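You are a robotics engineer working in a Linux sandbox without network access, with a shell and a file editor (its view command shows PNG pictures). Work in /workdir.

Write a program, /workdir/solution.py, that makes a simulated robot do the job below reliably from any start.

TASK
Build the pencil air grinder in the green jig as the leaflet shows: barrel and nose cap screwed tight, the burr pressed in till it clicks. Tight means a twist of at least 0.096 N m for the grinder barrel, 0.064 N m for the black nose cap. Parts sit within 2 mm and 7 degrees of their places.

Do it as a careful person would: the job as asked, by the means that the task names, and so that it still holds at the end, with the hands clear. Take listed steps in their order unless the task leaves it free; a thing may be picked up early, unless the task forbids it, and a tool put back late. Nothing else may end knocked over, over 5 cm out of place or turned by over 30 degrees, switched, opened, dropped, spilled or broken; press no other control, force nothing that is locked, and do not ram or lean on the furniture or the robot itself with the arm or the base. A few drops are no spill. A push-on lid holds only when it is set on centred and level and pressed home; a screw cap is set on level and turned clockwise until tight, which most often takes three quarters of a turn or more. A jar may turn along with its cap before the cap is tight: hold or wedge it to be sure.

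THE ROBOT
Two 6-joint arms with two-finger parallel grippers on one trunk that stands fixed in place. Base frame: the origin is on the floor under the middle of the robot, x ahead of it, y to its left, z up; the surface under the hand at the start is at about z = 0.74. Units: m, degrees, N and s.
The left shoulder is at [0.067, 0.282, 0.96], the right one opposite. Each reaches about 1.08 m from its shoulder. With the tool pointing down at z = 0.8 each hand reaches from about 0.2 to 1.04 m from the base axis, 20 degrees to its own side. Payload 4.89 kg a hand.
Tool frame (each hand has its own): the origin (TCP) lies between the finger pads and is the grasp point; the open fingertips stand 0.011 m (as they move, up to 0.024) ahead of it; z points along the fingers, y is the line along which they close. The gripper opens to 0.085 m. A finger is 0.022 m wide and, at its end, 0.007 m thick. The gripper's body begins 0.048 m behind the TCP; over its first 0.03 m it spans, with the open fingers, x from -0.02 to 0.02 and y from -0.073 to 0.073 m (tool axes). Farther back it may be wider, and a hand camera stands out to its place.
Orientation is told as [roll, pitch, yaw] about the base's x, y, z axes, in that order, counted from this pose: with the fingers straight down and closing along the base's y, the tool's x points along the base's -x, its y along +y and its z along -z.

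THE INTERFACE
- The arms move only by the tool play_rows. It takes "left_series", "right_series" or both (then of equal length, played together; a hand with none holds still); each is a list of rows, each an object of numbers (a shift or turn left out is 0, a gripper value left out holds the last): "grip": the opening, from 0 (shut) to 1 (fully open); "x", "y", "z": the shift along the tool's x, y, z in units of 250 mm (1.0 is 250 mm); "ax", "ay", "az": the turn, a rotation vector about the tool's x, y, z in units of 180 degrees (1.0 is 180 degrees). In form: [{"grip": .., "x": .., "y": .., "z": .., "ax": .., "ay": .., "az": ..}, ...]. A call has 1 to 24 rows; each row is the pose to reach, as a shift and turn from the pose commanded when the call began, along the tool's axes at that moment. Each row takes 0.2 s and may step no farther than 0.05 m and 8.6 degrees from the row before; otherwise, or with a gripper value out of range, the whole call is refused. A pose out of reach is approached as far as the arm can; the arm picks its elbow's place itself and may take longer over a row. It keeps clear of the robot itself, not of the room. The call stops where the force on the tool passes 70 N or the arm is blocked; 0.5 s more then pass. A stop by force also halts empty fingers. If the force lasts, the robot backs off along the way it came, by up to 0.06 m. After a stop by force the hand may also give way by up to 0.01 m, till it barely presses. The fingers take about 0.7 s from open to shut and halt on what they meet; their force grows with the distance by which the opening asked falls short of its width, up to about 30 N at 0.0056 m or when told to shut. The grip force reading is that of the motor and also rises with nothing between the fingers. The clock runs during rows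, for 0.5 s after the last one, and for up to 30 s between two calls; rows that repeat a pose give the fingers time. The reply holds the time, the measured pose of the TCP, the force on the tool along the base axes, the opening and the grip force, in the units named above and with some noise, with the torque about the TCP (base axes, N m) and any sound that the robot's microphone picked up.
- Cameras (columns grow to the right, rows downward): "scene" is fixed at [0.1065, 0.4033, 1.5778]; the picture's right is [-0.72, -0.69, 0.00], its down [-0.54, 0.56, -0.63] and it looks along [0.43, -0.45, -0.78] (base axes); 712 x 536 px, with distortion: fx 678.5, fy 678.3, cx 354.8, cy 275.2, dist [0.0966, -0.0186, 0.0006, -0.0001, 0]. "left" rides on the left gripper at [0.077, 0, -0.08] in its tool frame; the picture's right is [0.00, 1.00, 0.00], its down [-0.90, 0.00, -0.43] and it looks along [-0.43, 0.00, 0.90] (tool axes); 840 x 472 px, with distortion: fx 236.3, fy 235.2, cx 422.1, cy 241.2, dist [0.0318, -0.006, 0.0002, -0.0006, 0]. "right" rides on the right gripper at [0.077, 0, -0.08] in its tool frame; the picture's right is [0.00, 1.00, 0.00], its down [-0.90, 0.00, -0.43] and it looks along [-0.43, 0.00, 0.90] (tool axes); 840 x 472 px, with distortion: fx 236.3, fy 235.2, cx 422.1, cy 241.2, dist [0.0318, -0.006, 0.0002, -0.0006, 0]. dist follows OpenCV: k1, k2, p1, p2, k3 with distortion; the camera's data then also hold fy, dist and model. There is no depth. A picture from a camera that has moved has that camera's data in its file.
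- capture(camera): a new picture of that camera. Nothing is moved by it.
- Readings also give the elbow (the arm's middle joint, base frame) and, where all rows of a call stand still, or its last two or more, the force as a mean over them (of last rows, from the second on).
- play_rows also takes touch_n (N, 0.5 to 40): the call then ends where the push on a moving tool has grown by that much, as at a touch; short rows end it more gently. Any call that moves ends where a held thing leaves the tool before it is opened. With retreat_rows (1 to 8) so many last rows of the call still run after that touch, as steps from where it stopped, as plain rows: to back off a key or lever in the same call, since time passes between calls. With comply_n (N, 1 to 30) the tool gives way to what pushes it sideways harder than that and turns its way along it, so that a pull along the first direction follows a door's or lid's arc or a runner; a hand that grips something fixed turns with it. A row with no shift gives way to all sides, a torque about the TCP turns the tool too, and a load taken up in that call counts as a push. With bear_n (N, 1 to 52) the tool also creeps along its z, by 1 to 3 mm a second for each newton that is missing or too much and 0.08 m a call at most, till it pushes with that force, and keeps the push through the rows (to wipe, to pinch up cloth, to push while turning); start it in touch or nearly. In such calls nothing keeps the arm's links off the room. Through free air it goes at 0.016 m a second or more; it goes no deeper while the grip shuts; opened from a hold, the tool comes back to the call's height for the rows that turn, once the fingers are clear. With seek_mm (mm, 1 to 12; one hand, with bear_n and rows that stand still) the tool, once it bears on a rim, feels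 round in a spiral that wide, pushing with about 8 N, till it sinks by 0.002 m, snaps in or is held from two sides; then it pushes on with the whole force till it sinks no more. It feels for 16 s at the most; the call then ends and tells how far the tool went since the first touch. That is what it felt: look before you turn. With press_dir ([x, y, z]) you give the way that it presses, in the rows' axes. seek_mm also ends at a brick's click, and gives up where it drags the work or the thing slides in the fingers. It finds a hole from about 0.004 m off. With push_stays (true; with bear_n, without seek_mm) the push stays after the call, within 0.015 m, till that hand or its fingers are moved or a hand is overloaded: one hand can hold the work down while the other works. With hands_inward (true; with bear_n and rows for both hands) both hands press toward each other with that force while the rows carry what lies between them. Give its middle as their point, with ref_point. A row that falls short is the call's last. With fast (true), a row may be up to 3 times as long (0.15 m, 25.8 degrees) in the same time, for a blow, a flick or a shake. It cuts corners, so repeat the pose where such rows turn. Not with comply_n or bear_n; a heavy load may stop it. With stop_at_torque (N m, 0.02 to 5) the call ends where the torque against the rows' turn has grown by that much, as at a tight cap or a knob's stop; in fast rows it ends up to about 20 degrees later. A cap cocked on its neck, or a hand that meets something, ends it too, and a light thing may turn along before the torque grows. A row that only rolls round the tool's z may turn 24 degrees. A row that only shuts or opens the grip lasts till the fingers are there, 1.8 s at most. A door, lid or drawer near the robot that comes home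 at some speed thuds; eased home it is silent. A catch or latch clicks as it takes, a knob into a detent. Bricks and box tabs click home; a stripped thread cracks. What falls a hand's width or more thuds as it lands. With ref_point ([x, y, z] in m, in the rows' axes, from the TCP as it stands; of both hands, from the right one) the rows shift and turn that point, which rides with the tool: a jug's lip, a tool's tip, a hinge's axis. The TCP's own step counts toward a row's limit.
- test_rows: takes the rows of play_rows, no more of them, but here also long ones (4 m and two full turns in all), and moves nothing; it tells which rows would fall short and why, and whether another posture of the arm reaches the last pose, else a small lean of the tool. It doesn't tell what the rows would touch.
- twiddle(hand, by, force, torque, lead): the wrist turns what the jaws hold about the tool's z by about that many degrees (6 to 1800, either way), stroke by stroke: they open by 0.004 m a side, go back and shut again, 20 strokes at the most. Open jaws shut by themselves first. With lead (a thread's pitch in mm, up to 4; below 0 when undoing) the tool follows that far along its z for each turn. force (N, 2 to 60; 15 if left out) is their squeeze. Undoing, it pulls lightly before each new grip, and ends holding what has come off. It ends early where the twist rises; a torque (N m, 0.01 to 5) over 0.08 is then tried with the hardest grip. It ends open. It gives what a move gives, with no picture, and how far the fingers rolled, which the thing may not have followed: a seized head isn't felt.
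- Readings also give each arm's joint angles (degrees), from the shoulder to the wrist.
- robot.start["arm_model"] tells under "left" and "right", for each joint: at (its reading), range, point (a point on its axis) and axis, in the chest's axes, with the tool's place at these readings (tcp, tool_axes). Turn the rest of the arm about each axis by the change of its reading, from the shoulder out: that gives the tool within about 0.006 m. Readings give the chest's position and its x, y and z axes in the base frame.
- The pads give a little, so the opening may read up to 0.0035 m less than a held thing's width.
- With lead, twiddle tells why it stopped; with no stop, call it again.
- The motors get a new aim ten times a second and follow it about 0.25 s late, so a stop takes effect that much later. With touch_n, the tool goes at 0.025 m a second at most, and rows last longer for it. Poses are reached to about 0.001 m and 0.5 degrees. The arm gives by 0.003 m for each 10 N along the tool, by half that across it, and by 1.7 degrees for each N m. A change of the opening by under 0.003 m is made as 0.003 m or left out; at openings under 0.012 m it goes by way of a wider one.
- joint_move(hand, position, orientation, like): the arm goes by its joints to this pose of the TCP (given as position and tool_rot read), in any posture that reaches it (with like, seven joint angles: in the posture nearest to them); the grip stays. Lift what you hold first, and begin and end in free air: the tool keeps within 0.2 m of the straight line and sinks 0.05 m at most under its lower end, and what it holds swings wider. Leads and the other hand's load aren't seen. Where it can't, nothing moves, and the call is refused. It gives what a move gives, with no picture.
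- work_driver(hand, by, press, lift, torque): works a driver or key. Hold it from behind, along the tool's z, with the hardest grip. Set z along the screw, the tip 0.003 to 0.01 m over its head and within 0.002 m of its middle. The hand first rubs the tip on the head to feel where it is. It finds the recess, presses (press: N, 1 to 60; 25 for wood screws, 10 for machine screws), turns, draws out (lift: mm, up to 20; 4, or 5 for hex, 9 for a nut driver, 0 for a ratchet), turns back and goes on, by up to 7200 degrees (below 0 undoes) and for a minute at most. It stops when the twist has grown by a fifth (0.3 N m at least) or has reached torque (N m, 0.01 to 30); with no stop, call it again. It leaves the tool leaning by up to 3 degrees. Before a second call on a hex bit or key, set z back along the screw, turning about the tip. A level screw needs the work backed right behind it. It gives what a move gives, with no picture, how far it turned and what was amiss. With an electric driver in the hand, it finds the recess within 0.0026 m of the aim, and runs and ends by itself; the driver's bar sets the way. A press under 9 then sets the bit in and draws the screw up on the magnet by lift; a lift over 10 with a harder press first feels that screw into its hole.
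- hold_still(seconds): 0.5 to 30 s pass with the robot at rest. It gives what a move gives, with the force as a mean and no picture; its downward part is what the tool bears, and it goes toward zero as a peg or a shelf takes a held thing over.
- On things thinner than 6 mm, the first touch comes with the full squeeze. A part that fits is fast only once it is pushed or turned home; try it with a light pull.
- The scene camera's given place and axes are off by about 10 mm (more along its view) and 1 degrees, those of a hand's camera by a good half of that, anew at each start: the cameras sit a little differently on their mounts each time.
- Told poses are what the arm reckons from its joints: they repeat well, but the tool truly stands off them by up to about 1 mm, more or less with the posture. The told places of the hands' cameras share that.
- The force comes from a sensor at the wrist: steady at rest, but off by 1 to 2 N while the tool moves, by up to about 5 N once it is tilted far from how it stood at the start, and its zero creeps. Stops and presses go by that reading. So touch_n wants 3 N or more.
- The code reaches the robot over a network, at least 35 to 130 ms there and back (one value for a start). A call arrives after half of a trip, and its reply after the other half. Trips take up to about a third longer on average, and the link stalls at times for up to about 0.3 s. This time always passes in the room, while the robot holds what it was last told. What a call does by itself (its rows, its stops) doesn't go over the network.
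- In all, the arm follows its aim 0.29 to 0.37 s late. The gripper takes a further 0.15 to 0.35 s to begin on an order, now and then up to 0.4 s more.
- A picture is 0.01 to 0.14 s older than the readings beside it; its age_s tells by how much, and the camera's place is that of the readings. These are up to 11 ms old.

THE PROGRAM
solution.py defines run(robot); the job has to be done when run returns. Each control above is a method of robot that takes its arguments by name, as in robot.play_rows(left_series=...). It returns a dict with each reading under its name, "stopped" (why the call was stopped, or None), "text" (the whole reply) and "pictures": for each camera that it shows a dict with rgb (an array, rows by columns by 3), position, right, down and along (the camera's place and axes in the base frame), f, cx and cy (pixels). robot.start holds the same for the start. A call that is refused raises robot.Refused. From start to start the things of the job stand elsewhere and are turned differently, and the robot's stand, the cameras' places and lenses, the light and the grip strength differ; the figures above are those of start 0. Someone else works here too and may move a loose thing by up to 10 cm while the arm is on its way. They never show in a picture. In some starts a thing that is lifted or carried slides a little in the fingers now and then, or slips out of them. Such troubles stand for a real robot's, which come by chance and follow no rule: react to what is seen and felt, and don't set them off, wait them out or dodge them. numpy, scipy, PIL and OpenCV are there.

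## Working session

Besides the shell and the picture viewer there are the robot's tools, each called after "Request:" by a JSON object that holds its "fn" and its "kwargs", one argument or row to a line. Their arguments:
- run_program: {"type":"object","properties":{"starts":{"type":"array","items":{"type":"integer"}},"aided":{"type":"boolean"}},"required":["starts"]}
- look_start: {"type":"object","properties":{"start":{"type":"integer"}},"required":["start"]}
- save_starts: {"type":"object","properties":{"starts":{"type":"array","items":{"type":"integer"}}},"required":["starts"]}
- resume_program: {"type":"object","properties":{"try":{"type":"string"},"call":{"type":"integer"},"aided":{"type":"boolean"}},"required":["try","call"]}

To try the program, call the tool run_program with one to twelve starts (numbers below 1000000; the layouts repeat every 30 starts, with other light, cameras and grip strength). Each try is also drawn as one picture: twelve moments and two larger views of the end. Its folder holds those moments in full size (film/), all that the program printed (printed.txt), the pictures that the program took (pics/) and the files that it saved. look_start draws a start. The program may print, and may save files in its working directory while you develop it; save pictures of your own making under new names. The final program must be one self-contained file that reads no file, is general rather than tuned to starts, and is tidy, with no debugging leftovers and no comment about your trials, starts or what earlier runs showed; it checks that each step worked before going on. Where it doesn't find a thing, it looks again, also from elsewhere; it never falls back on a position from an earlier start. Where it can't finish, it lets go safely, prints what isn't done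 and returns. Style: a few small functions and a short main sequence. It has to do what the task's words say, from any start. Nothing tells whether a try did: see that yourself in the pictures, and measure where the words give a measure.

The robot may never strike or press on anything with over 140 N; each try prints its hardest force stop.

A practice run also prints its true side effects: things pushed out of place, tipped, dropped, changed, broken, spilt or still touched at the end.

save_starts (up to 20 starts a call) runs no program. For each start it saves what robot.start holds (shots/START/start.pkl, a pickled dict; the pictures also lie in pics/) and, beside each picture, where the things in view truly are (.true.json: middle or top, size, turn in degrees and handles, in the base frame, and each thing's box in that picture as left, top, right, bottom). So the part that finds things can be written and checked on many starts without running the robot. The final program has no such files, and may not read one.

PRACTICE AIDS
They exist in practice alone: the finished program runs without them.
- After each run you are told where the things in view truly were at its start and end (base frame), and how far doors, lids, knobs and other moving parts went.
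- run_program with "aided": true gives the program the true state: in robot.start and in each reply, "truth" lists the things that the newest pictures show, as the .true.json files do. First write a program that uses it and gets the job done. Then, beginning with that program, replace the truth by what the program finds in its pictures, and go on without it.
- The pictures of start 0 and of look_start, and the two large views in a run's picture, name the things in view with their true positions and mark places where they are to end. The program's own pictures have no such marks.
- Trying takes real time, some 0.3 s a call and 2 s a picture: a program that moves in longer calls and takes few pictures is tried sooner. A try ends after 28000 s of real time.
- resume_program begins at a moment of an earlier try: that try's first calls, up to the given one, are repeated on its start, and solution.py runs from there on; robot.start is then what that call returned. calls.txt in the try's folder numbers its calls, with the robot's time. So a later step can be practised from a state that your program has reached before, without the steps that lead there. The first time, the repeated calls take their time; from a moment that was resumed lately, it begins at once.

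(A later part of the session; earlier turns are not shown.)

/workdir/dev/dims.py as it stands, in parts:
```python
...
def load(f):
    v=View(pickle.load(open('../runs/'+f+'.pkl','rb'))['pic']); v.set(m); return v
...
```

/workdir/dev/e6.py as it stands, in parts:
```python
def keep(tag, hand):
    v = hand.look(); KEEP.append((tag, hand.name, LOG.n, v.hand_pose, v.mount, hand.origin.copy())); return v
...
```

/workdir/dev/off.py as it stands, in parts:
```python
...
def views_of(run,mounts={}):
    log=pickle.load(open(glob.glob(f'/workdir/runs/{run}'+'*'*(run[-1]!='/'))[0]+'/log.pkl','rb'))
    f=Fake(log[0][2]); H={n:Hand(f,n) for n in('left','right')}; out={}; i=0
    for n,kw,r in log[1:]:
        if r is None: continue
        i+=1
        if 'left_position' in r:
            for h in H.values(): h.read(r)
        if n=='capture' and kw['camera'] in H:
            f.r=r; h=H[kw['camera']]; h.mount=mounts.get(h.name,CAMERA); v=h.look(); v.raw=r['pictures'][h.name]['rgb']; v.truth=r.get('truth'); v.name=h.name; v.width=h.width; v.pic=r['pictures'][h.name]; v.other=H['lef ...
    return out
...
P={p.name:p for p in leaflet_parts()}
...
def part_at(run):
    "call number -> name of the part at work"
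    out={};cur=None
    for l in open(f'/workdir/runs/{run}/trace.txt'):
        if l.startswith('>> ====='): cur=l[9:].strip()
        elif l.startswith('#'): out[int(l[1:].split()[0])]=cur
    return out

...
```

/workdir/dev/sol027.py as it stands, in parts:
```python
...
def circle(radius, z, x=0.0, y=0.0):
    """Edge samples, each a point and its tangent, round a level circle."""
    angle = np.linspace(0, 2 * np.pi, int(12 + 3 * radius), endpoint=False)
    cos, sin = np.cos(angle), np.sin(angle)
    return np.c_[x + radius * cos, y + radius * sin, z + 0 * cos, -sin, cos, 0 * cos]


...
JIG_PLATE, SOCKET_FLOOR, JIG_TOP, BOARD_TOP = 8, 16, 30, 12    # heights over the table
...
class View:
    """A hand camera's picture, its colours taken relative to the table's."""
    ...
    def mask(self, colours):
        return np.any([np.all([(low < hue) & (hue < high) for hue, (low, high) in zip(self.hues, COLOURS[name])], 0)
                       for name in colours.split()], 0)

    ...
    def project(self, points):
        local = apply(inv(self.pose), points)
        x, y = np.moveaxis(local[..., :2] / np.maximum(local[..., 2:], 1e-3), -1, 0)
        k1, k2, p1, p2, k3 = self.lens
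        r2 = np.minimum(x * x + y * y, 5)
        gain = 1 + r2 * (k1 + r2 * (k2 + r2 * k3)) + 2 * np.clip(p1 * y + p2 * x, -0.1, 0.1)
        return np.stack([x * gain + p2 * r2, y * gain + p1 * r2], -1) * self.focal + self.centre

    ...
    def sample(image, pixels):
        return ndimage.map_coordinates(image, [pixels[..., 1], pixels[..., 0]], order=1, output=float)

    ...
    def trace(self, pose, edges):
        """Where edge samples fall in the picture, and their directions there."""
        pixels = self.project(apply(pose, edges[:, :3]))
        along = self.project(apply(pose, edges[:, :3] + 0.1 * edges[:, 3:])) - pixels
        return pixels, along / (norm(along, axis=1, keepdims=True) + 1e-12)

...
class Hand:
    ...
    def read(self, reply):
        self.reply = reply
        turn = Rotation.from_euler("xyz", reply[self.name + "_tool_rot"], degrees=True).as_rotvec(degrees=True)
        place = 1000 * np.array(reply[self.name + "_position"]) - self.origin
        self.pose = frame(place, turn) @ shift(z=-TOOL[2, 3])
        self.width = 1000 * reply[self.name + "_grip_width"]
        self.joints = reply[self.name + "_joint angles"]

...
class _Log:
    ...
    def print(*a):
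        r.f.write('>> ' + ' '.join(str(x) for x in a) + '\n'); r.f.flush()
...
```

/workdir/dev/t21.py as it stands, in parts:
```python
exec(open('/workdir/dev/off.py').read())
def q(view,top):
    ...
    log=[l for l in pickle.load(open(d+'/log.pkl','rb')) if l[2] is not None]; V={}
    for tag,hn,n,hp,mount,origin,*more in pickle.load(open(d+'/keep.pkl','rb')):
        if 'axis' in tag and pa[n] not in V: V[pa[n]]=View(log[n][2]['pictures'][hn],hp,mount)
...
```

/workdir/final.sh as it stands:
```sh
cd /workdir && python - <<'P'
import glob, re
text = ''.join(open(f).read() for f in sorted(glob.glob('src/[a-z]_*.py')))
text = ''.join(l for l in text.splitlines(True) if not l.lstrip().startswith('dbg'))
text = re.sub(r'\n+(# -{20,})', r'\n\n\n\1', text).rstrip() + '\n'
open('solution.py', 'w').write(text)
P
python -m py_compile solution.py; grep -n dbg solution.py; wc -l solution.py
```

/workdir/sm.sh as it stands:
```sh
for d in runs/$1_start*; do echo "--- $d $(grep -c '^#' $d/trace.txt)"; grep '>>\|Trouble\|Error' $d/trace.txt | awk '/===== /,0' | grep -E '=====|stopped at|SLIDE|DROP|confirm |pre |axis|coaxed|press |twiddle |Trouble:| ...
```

Request:
{"fn": "run_program", "kwargs": {
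  "starts": [174,175,176,179],
  "aided": true
}}

```text
start 174: the program ran to its end; ended at 893 s after 394 calls; force stops 0; side effects: none; picture: runs/027_start174/film.png
truly, at the start (base frame, m): inlet stem middle [0.675, -0.203, 0.772], turned -152.0 degrees; green seal middle [0.636, 0.279, 0.763], turned -119.0 degrees; ribbed throttle sleeve middle [0.662, 0.201, 0.771], turned -119.0 degrees; green seal middle [0.582, 0.182, 0.763], turned -119.0 degrees; red end plate middle [0.518, -0.04, 0.747], turned -56.0 degrees; vaned rotor middle [0.635, 0.153, 0.793], turned -119.0 degrees; brass liner middle [0.688, 0.25, 0.775], turned -119.0 degrees; blue-sealed bearing middle [0.44, -0.182, 0.765], turned -83.0 degrees; white silencer middle [0.499, -0.174, 0.768], turned -83.0 degrees; grinder barrel middle [0.513, -0.283, 0.797], turned -83.0 degrees; black nose cap middle [0.454, -0.291, 0.769], turned -83.0 degrees; golden burr middle [0.447, -0.236, 0.772], turned -83.0 degrees; right parts board middle [0.476, -0.232, 0.752], turned -83.0 degrees; left parts board middle [0.635, 0.216, 0.752], turned -119.0 degrees; leaflet middle [0.854, -0.141, 0.873], turned -88.0 degrees
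truly, at the end (base frame, m): inlet stem middle [0.598, -0.025, 0.788], turned -153.0 degrees; green seal middle [0.598, -0.026, 0.787], turned -120.0 degrees; ribbed throttle sleeve middle [0.598, -0.025, 0.799], turned -135.0 degrees; green seal middle [0.598, -0.025, 0.811], turned -120.0 degrees; red end plate middle [0.598, -0.025, 0.822], turned 169.0 degrees; vaned rotor middle [0.598, -0.025, 0.861], turned -121.0 degrees; brass liner middle [0.598, -0.025, 0.843], turned -119.0 degrees; blue-sealed bearing middle [0.598, -0.025, 0.861], turned -82.0 degrees; white silencer middle [0.598, -0.025, 0.872], turned -80.0 degrees; grinder barrel middle [0.598, -0.025, 0.85], turned -84.0 degrees; black nose cap middle [0.598, -0.025, 0.889], turned -84.0 degrees; golden burr middle [0.598, -0.025, 0.909], turned -82.0 degrees; right parts board middle [0.476, -0.232, 0.752], turned -83.0 degrees; left parts board middle [0.635, 0.216, 0.752], turned -119.0 degrees
real 1461 cpu 35

start 175: the program ran to its end; ended at 905 s after 480 calls; force stops 0; side effects: none; picture: runs/027_start175/film.png
truly, at the start (base frame, m): inlet stem middle [0.536, -0.1, 0.772], turned 170.0 degrees; green seal middle [0.553, 0.272, 0.763], turned -97.0 degrees; ribbed throttle sleeve middle [0.606, 0.21, 0.771], turned -97.0 degrees; green seal middle [0.54, 0.163, 0.763], turned -97.0 degrees; red end plate middle [0.504, 0.088, 0.747], turned 38.0 degrees; vaned rotor middle [0.6, 0.156, 0.793], turned -97.0 degrees; brass liner middle [0.613, 0.265, 0.775], turned -97.0 degrees; blue-sealed bearing middle [0.475, -0.233, 0.765], turned -58.0 degrees; white silencer middle [0.526, -0.201, 0.768], turned -58.0 degrees; grinder barrel middle [0.584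, -0.295, 0.797], turned -58.0 degrees; black nose cap middle [0.533, -0.327, 0.769], turned -58.0 degrees; golden burr middle [0.504, -0.28, 0.772], turned -58.0 degrees; left parts board middle [0.576, 0.214, 0.752], turned -97.0 degrees; leaflet middle [0.828, 0.043, 0.873], turned -77.0 degrees; right parts board middle [0.529, -0.264, 0.752], turned -58.0 degrees
truly, at the end (base frame, m): inlet stem middle [0.598, -0.025, 0.788], turned -148.0 degrees; green seal middle [0.599, -0.025, 0.787], turned -97.0 degrees; ribbed throttle sleeve middle [0.598, -0.025, 0.799], turned -126.0 degrees; green seal middle [0.599, -0.024, 0.811], turned -97.0 degrees; red end plate middle [0.547, -0.122, 0.747], turned -12.0 degrees; vaned rotor middle [0.494, 0.007, 0.745], turned 137.0 degrees; brass liner middle [0.477, 0.005, 0.754], turned -99.0 degrees; blue-sealed bearing middle [0.475, -0.233, 0.765], turned -58.0 degrees; white silencer middle [0.526, -0.201, 0.768], turned -58.0 degrees; grinder barrel middle [0.584, -0.295, 0.797], turned -58.0 degrees; black nose cap middle [0.533, -0.327, 0.769], turned -58.0 degrees; golden burr middle [0.504, -0.28, 0.772], turned -58.0 degrees; right parts board middle [0.529, -0.264, 0.752], turned -58.0 degrees; left parts board middle [0.576, 0.214, 0.752], turned -97.0 degrees
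real 1247 cpu 42

start 176: the program ran to its end; ended at 999 s after 470 calls; force stops 0; side effects: none; picture: runs/027_start176/film.png
truly, at the start (base frame, m): inlet stem middle [0.505, -0.201, 0.772], turned 35.0 degrees; green seal middle [0.465, 0.099, 0.763], turned -58.0 degrees; ribbed throttle sleeve middle [0.545, 0.084, 0.771], turned -58.0 degrees; green seal middle [0.523, 0.006, 0.763], turned -58.0 degrees; red end plate middle [0.487, 0.224, 0.747], turned 37.0 degrees; vaned rotor middle [0.574, 0.037, 0.793], turned -58.0 degrees; brass liner middle [0.516, 0.131, 0.775], turned -58.0 degrees; blue-sealed bearing middle [0.574, -0.181, 0.765], turned -91.0 degrees; white silencer middle [0.634, -0.182, 0.768], turned -91.0 degrees; grinder barrel middle [0.631, -0.292, 0.797], turned -91.0 degrees; black nose cap middle [0.571, -0.291, 0.769], turned -91.0 degrees; golden burr middle [0.572, -0.236, 0.772], turned -91.0 degrees; left parts board middle [0.519, 0.068, 0.752], turned -58.0 degrees; leaflet middle [0.808, -0.005, 0.873], turned -96.0 degrees; right parts board middle [0.602, -0.237, 0.752], turned -91.0 degrees
truly, at the end (base frame, m): inlet stem middle [0.598, -0.075, 0.788], turned -32.0 degrees; green seal middle [0.598, -0.075, 0.787], turned -54.0 degrees; ribbed throttle sleeve middle [0.598, -0.075, 0.799], turned -62.0 degrees; green seal middle [0.598, -0.075, 0.811], turned -62.0 degrees; red end plate middle [0.598, -0.075, 0.822], turned 0.0 degrees; vaned rotor middle [0.598, -0.074, 0.861], turned 116.0 degrees; brass liner middle [0.598, -0.075, 0.843], turned -61.0 degrees; blue-sealed bearing middle [0.598, -0.075, 0.861], turned -97.0 degrees; white silencer middle [0.598, -0.075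, 0.872], turned -97.0 degrees; grinder barrel middle [0.598, -0.075, 0.85], turned -95.0 degrees; black nose cap middle [0.598, -0.075, 0.889], turned -92.0 degrees; golden burr middle [0.598, -0.074, 0.909], turned -91.0 degrees; right parts board middle [0.602, -0.237, 0.752], turned -91.0 degrees
real 1624 cpu 51

start 179: the program ran to its end; ended at 1027 s after 493 calls; force stops 0; side effects: none; picture: runs/027_start179/film.png
truly, at the start (base frame, m): inlet stem middle [0.599, 0.005, 0.772], turned -109.0 degrees; green seal middle [0.656, 0.179, 0.763], turned -74.0 degrees; ribbed throttle sleeve middle [0.729, 0.142, 0.771], turned -74.0 degrees; green seal middle [0.686, 0.073, 0.763], turned -74.0 degrees; red end plate middle [0.65, -0.106, 0.755], turned -32.0 degrees; vaned rotor middle [0.744, 0.089, 0.793], turned -74.0 degrees; brass liner middle [0.714, 0.195, 0.775], turned -74.0 degrees; blue-sealed bearing middle [0.532, -0.198, 0.765], turned -87.0 degrees; white silencer middle [0.592, -0.195, 0.768], turned -87.0 degrees; grinder barrel middle [0.597, -0.305, 0.797], turned -87.0 degrees; black nose cap middle [0.537, -0.308, 0.769], turned -87.0 degrees; golden burr middle [0.534, -0.253, 0.772], turned -87.0 degrees; right parts board middle [0.564, -0.252, 0.752], turned -87.0 degrees; left parts board middle [0.7, 0.134, 0.752], turned -74.0 degrees
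truly, at the end (base frame, m): inlet stem middle [0.648, -0.075, 0.788], turned -92.0 degrees; green seal middle [0.648, -0.075, 0.787], turned -79.0 degrees; ribbed throttle sleeve middle [0.648, -0.075, 0.799], turned -93.0 degrees; green seal middle [0.648, -0.075, 0.811], turned -68.0 degrees; red end plate middle [0.648, -0.075, 0.822], turned 64.0 degrees; vaned rotor middle [0.648, -0.075, 0.861], turned -176.0 degrees; brass liner middle [0.648, -0.075, 0.843], turned -75.0 degrees; blue-sealed bearing middle [0.648, -0.075, 0.861], turned -90.0 degrees; white silencer middle [0.648, -0.075, 0.872], turned -90.0 degrees; grinder barrel middle [0.648, -0.075, 0.85], turned -89.0 degrees; black nose cap middle [0.648, -0.075, 0.889], turned -72.0 degrees; golden burr middle [0.648, -0.075, 0.909], turned -87.0 degrees; right parts board middle [0.564, -0.252, 0.752], turned -87.0 degrees
real 1681 cpu 51
```

```bash
cd /workdir && sh sm.sh 027 | cut -c1-800; grep -h 'Mishap\|Stopped\|built' runs/027*/trace.txt | sort | uniq -c
```

```text
--- runs/027_start174 394
 | inlet: @-0.1 | first: @28.6 | thrott: @32.8 | second: @52.9 | red: @64.0 | rotor: a0.0 a0.0 a0.0 R | red: PUT R @58.6 @73.1 | brass: @72.9 | bearin: @101.4 | silenc: @109.4 | barrel: @61.5 T1030.0 T1451.0 | nose: @127.8 T1030.0 T1069.0 | burr: @134.3 P1.0 P-0.3
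--- runs/027_start175 480
 | inlet: @12.7 ~12.8 ~12.3 ~7.8 @0.0 | first: @29.1 | thrott: @33.2 | second: @53.2 | red: @64.3 | rotor: @73.0 | brass: @69.5 PUT R @69.0 PUT R p0.25 c0.09 c0.09 R @68.7 PUT R @69.1 PUT R @69.1 PUT R @69.4 PUT R @69.2 PUT R @69.4 PUT R @68.8 PUT R Trouble:Traceback(mostrecentcalllast): <run_path>.Trouble:thebrasslinerwouldnotgoin
--- runs/027_start176 470
 | inlet: @10.3 ~9.8 ~9.5 ~9.0 ~8.5 ~8.0 @10.6 ~2.3 @2.1 | first: @57.7 ~50.3 @28.7 | thrott: @32.7 | second: @53.1 | red: @64.2 | rotor: a0.0 a0.0 a0.0 R | red: CRAMPED98.6 PUT R PUT R @58.9 @73.1 | brass: a0.0 a0.11 a0.04 R | rotor: @72.7 @66.8 @73.0 | bearin: @101.4 | silenc: @109.6 | barrel: @61.5 T1030.0 T1443.0 | nose: @127.8 T1030.0 T1069.0 | burr: @134.2 P-0.1
--- runs/027_start179 493
 | inlet: @12.4 ~10.2 ~5.6 @5.4 | first: @29.0 | thrott: DROPPED R PUT R PUT R @32.7 | second: @58.3 ~52.6 @52.6 | red: p0.23 R p0.23 @64.1 | rotor: @73.3 | brass: a0.0 a0.04 a0.05 R | rotor: @72.6 @72.6 @72.5 @72.5 @72.5 @72.4 @72.5 @72.3 @72.5 @72.6 @72.7 @72.4 @72.5 @72.5 @72.4 @66.9 @72.9 | bearin: @101.7 | silenc: @109.4 | barrel: @61.5 T1030.0 T1466.0 | nose: @127.4 T1030.0 T1069.0 | burr: @134.5 P-0.2
      2 >> Mishap: the red end plate is not in its place.
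      2 >> Mishap: the rotor is not in its place.
      1 >> Mishap: the throttle sleeve slipped out.
      1 >> Stopped: the brass liner would not go in. Not done: brass liner, bearing, silencer, barrel, nose cap, burr.
      3 >> The grinder is built.
```

```bash
cd /workdir && for f in runs/02[3-7]*/trace.txt; do awk -v f=${f:5:12} '/=====/{p=$3} /^>> held/{h=$0; t=lastt} /truth-est/{lastt=$0} /^>> (firm|SLIDE)/{getline; if ((p=="rotor"||p=="burr") && h !~ /1\. *\]/) print f, h, "||", substr(t,17), "||", substr($0,17)}' $f; done | sed 's/  */ /g; s/>> //' | cut -c1-220
```

```text
023_start124 held [ 43.85 0. -14.99] [-0.93 0. 0.36] 6.7 || rotor [-0.2 0. 0.6] tilt 98 97.25 yaw -80.0 || rotor [ 0.4 0.1 -0.2] tilt 1 0.19 yaw 145.0
023_start124 held [32.03 0. 0.74] [-1. 0. 0.06] 6.4 || burr [ 0. -0.6 -0.2] tilt 87 86.45 yaw -175.0 || burr [-0.3 0.1 -0.5] tilt 1 0.15 yaw -45.0
023_start127 held [48.1 0. -0.64] [-1. 0. 0.1] 6.7 || rotor [0.1 0.7 0. ] tilt 84 84.41 yaw 63.0 || rotor [-0.4 0.1 -2.7] tilt 0 0.16 yaw 94.0
023_start131 held [55. 0. 3.47] [-1. 0. 0.04] 6.8 || rotor [-2.3 -1.5 -0.5] tilt 90 87.9 yaw 16.0 || rotor [-0.5 -0.9 -0.3] tilt 3 0.19 yaw 13.0
023_start131 held [32.39 0. 1.07] [-1. 0. 0.06] 6.5 || burr [-0.1 0.1 0.2] tilt 87 86.19 yaw -162.0 || burr [-0. -0.3 -0.2] tilt 2 0.29 yaw 50.0
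023_start137 held [ 40.2 0. -25.19] [-0.88 0. 0.48] 6.6 || rotor [ 0.3 -0.5 0.4] tilt 90 89.4 yaw 33.0 || rotor [-0.6 0.6 0.5] tilt 2 0.19 yaw -21.0
023_start137 held [ 19.89 0. -14.75] [-0.85 0. 0.52] 6.2 || burr [0.8 0.3 0.4] tilt 87 86.56 yaw 15.0 || burr [-3.6 1.9 -0.2] tilt 15 0.21 yaw -18.0
023_start137 held [33.18 0. 1.88] [-1. 0. 0.03] 6.2 || burr [0.5 0.1 0.1] tilt 87 88.3 yaw 13.0 || burr [-2. -1.2 0.7] tilt 6 0.2 yaw -59.0
024_start127 held [48.2 0. 2.31] [-1. 0. 0.04] 6.7 || rotor [-0.5 0.4 -1.2] tilt 90 87.6 yaw 37.0 || rotor [-0.7 -1. -2.2] tilt 3 0.34 yaw -88.0
024_start127 held [26.1 0. 1.03] [-1. 0. 0.04] 6.1 || burr [0.6 0.7 0.3] tilt 87 87.61 yaw -37.0 || burr [-0.2 0.4 -0.3] tilt 0 0.32 yaw 32.0
024_start135 held [ 51.79 0. -11.87] [-0.96 0. 0.27] 6.8 || rotor [-0.1 0.4 -0.4] tilt 102 102.32 yaw -9.0 || rotor [-0.7 -0.3 0.2] tilt 0 0.06 yaw -70.0
024_start135 held [33.05 0. 0.08] [-1. 0. 0.06] 6.5 || burr [-0.1 1.3 -0.1] tilt 87 86.63 yaw -163.0 || burr [-0.5 1. 0.1] tilt 1 0.08 yaw -129.0
024_start147 held [32.39 0. 0.54] [-1. 0. 0.06] 6.5 || burr [ 0.2 -0.1 0.2] tilt 87 86.47 yaw -176.0 || burr [ 0.7 -0.1 0.1] tilt 2 0.11 yaw 91.0
024_start148 held [49.35 0. 10.62] [-0.99 0. -0.15] 6.8 || rotor [ 0.1 -0.1 -0.1] tilt 99 98.67 yaw 21.0 || rotor [0. 0.1 0.2] tilt 0 0.07 yaw 18.0
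027_start176 held [49.67 0. 5.46] [-1. 0. -0.03] 6.8 || rotor [ 0.4 -0.5 0.5] tilt 90 91.61 yaw 43.0 || rotor [-0.2 -0.8 0. ] tilt 1 0.09 yaw 118.0
027_start179 held [ 41.83 0. -22.59] [-0.89 0. 0.45] 6.9 || rotor [0.2 0. 1. ] tilt 90 91.36 yaw 110.0 || rotor [-0.1 -0.7 0.6] tilt 4 0.06 yaw 179.0
```

```bash
cd /workdir && cat > dev/t22.py <<'E'
exec(open('/workdir/dev/off.py').read())
import re
order=list(P)
for d in sorted(glob.glob('/workdir/runs/01[2-9]_start*')+glob.glob('/workdir/runs/02[0-46]_start*'))[int(sys.argv[1])::2]:
    if not os.path.exists(d+'/log.pkl'): continue
    run=os.path.basename(d); pa=part_at(run); ax={}; n=0
    for l in open(d+'/trace.txt'):
        if l.startswith('#'): n=int(l[1:].split()[0])
        m=re.match(r'>> axis \[(.*)\] (.*)',l)
        if m: ax[n]=[float(x) for x in m[1].split()],float(m[2].split()[0])
    log=[l for l in pickle.load(open(d+'/log.pkl','rb')) if l[2] is not None]
    for tag,hn,n,hp,mount,origin,*more in pickle.load(open(d+'/keep.pkl','rb')):
        if 'axis' in tag and n in ax:
            top=max((P[k] for k in order[:order.index(pa[n])]),key=lambda p:p.seat+p.length)
            v=View(log[n][2]['pictures'][hn],hp,mount); px=v.project(circle((top.sections[-1][2]+top.bores[1])/2,SOCKET_FLOOR+top.seat+top.length-.6,*ax[n][0][:2])[:,:3])
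            raw=log[n][2]['pictures'][hn]['rgb']
            print(run,top.name[:3],pa[n][:4],ax[n][1],'%.2f'%v.sample(v.mask(top.colour),px).mean(),*['%.3f'%np.median(v.sample(h,px)) for h in v.hues],int(np.median(v.sample(raw.max(2),px))),flush=True)
    del log
E
(OMP_NUM_THREADS=1 timeout 560 python dev/t22.py 0 > /tmp/c0 & OMP_NUM_THREADS=1 timeout 560 python dev/t22.py 1 > /tmp/c1; wait); cat /tmp/c0 /tmp/c1 > /tmp/c; cut -d' ' -f1 /tmp/c | uniq | wc -l; sort -k5n /tmp/c | head -8; python - <<'E'
import numpy as np
R=[l.split() for l in open('/tmp/c')]
for t in ('inl','red','rot'):
    a=np.array([[float(x) for x in r[3:]] for r in R if r[1]==t]); print(t,len(a)); print(np.percentile(a,[0,1,50,99,100],axis=0).round(3))
E
```

```text
78
021_start33 rot bras 0.14 0.00 -0.421 -0.121 58
021_start33 rot bras 0.36 0.00 0.580 -0.091 56
022_start118 rot bras 0.1 0.00 -0.409 -0.128 93
022_start118 rot bras 0.33 0.00 0.386 -0.108 104
021_start33 rot bras 0.32 0.06 -0.410 -0.085 50
022_start118 rot bras 0.17 0.16 -0.397 -0.088 69
021_start38 rot bras 0.71 0.63 -0.195 -0.162 97
020_start32 rot nose 0.5 0.94 -0.204 -0.155 110
inl 438
[[ 4.7000e-01  1.0000e+00 -2.2700e-01 -2.3100e-01  8.9000e+01]
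 [ 5.6400e-01  1.0000e+00 -2.2400e-01 -2.2800e-01  9.5370e+01]
 [ 7.1000e-01  1.0000e+00 -2.1100e-01 -1.9600e-01  1.3100e+02]
 [ 8.4000e-01  1.0000e+00 -1.9100e-01 -1.7300e-01  2.0826e+02]
 [ 8.6000e-01  1.0000e+00 -1.8800e-01 -1.7100e-01  2.3200e+02]]
red 125
[[ 9.1000e-01  1.0000e+00  5.6300e-01 -1.5800e-01  8.5000e+01]
 [ 9.3000e-01  1.0000e+00  6.3800e-01 -1.5300e-01  8.8240e+01]
 [ 1.0000e+00  1.0000e+00  7.2100e-01 -1.3500e-01  1.3100e+02]
 [ 1.0000e+00  1.0000e+00  7.7900e-01 -1.0200e-01  1.8332e+02]
 [ 1.0000e+00  1.0000e+00  7.8100e-01 -1.0200e-01  1.9100e+02]]
rot 488
[[ 1.0000e-01  0.0000e+00 -4.2100e-01 -2.4500e-01  5.0000e+01]
 [ 3.5600e-01  1.4700e-01 -2.2600e-01 -2.3400e-01  9.2480e+01]
 [ 8.5000e-01  1.0000e+00 -2.0800e-01 -2.0600e-01  1.4600e+02]
 [ 1.0000e+00  1.0000e+00 -1.8000e-01 -1.2700e-01  1.9213e+02]
 [ 1.0000e+00  1.0000e+00  5.8000e-01 -8.5000e-02  2.1200e+02]]
```

```bash
cd /workdir && sh final.sh; awk 'length>120' solution.py; cp solution.py dev/final028.py; python -m pyflakes solution.py 2>&1 | head; grep -n -i 'truth\|open(\|start [0-9]\|trial\|LOG\b\|_tb' solution.py; python - <<'E'
import ast,re
s=open('/workdir/solution.py').read(); t=ast.parse(s)
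names=[n.name for n in ast.walk(t) if isinstance(n,(ast.FunctionDef,ast.ClassDef))]+[x.id for n in t.body if isinstance(n,ast.Assign) for g in n.targets for x in ast.walk(g) if isinstance(x,ast.Name)]
print('unused',[n for n in names if len(re.findall(r'\b'+n+r'\b',s))<2])
print(sorted([(n.end_lineno-n.lineno+1,n.name) for n in ast.walk(t) if isinstance(n,ast.FunctionDef)])[-6:])
E
```

```text
1216 solution.py
python3.13: No module named pyflakes
256:COLOURS = {    # ranges of log(red / green) and log(green / blue)
278:        redness = np.log(some[:, 0] / some[:, 1])
283:        self.hues = np.log(red / green), np.log(green / blue)
368:        def misses(trial):
369:            return np.concatenate([((view.project(apply(place(trial, view), points)) - found) * normal).sum(1)
723:        wood = np.clip(7 * view.hues[1] + np.log(view.channels[0]), 0, 1) * view.mask("brown")    # yellower, lighter
unused ['run']
[(21, 'bring_over'), (21, 'find_boards'), (22, 'insert'), (22, 'put_down'), (25, 'fit'), (28, 'take')]
```

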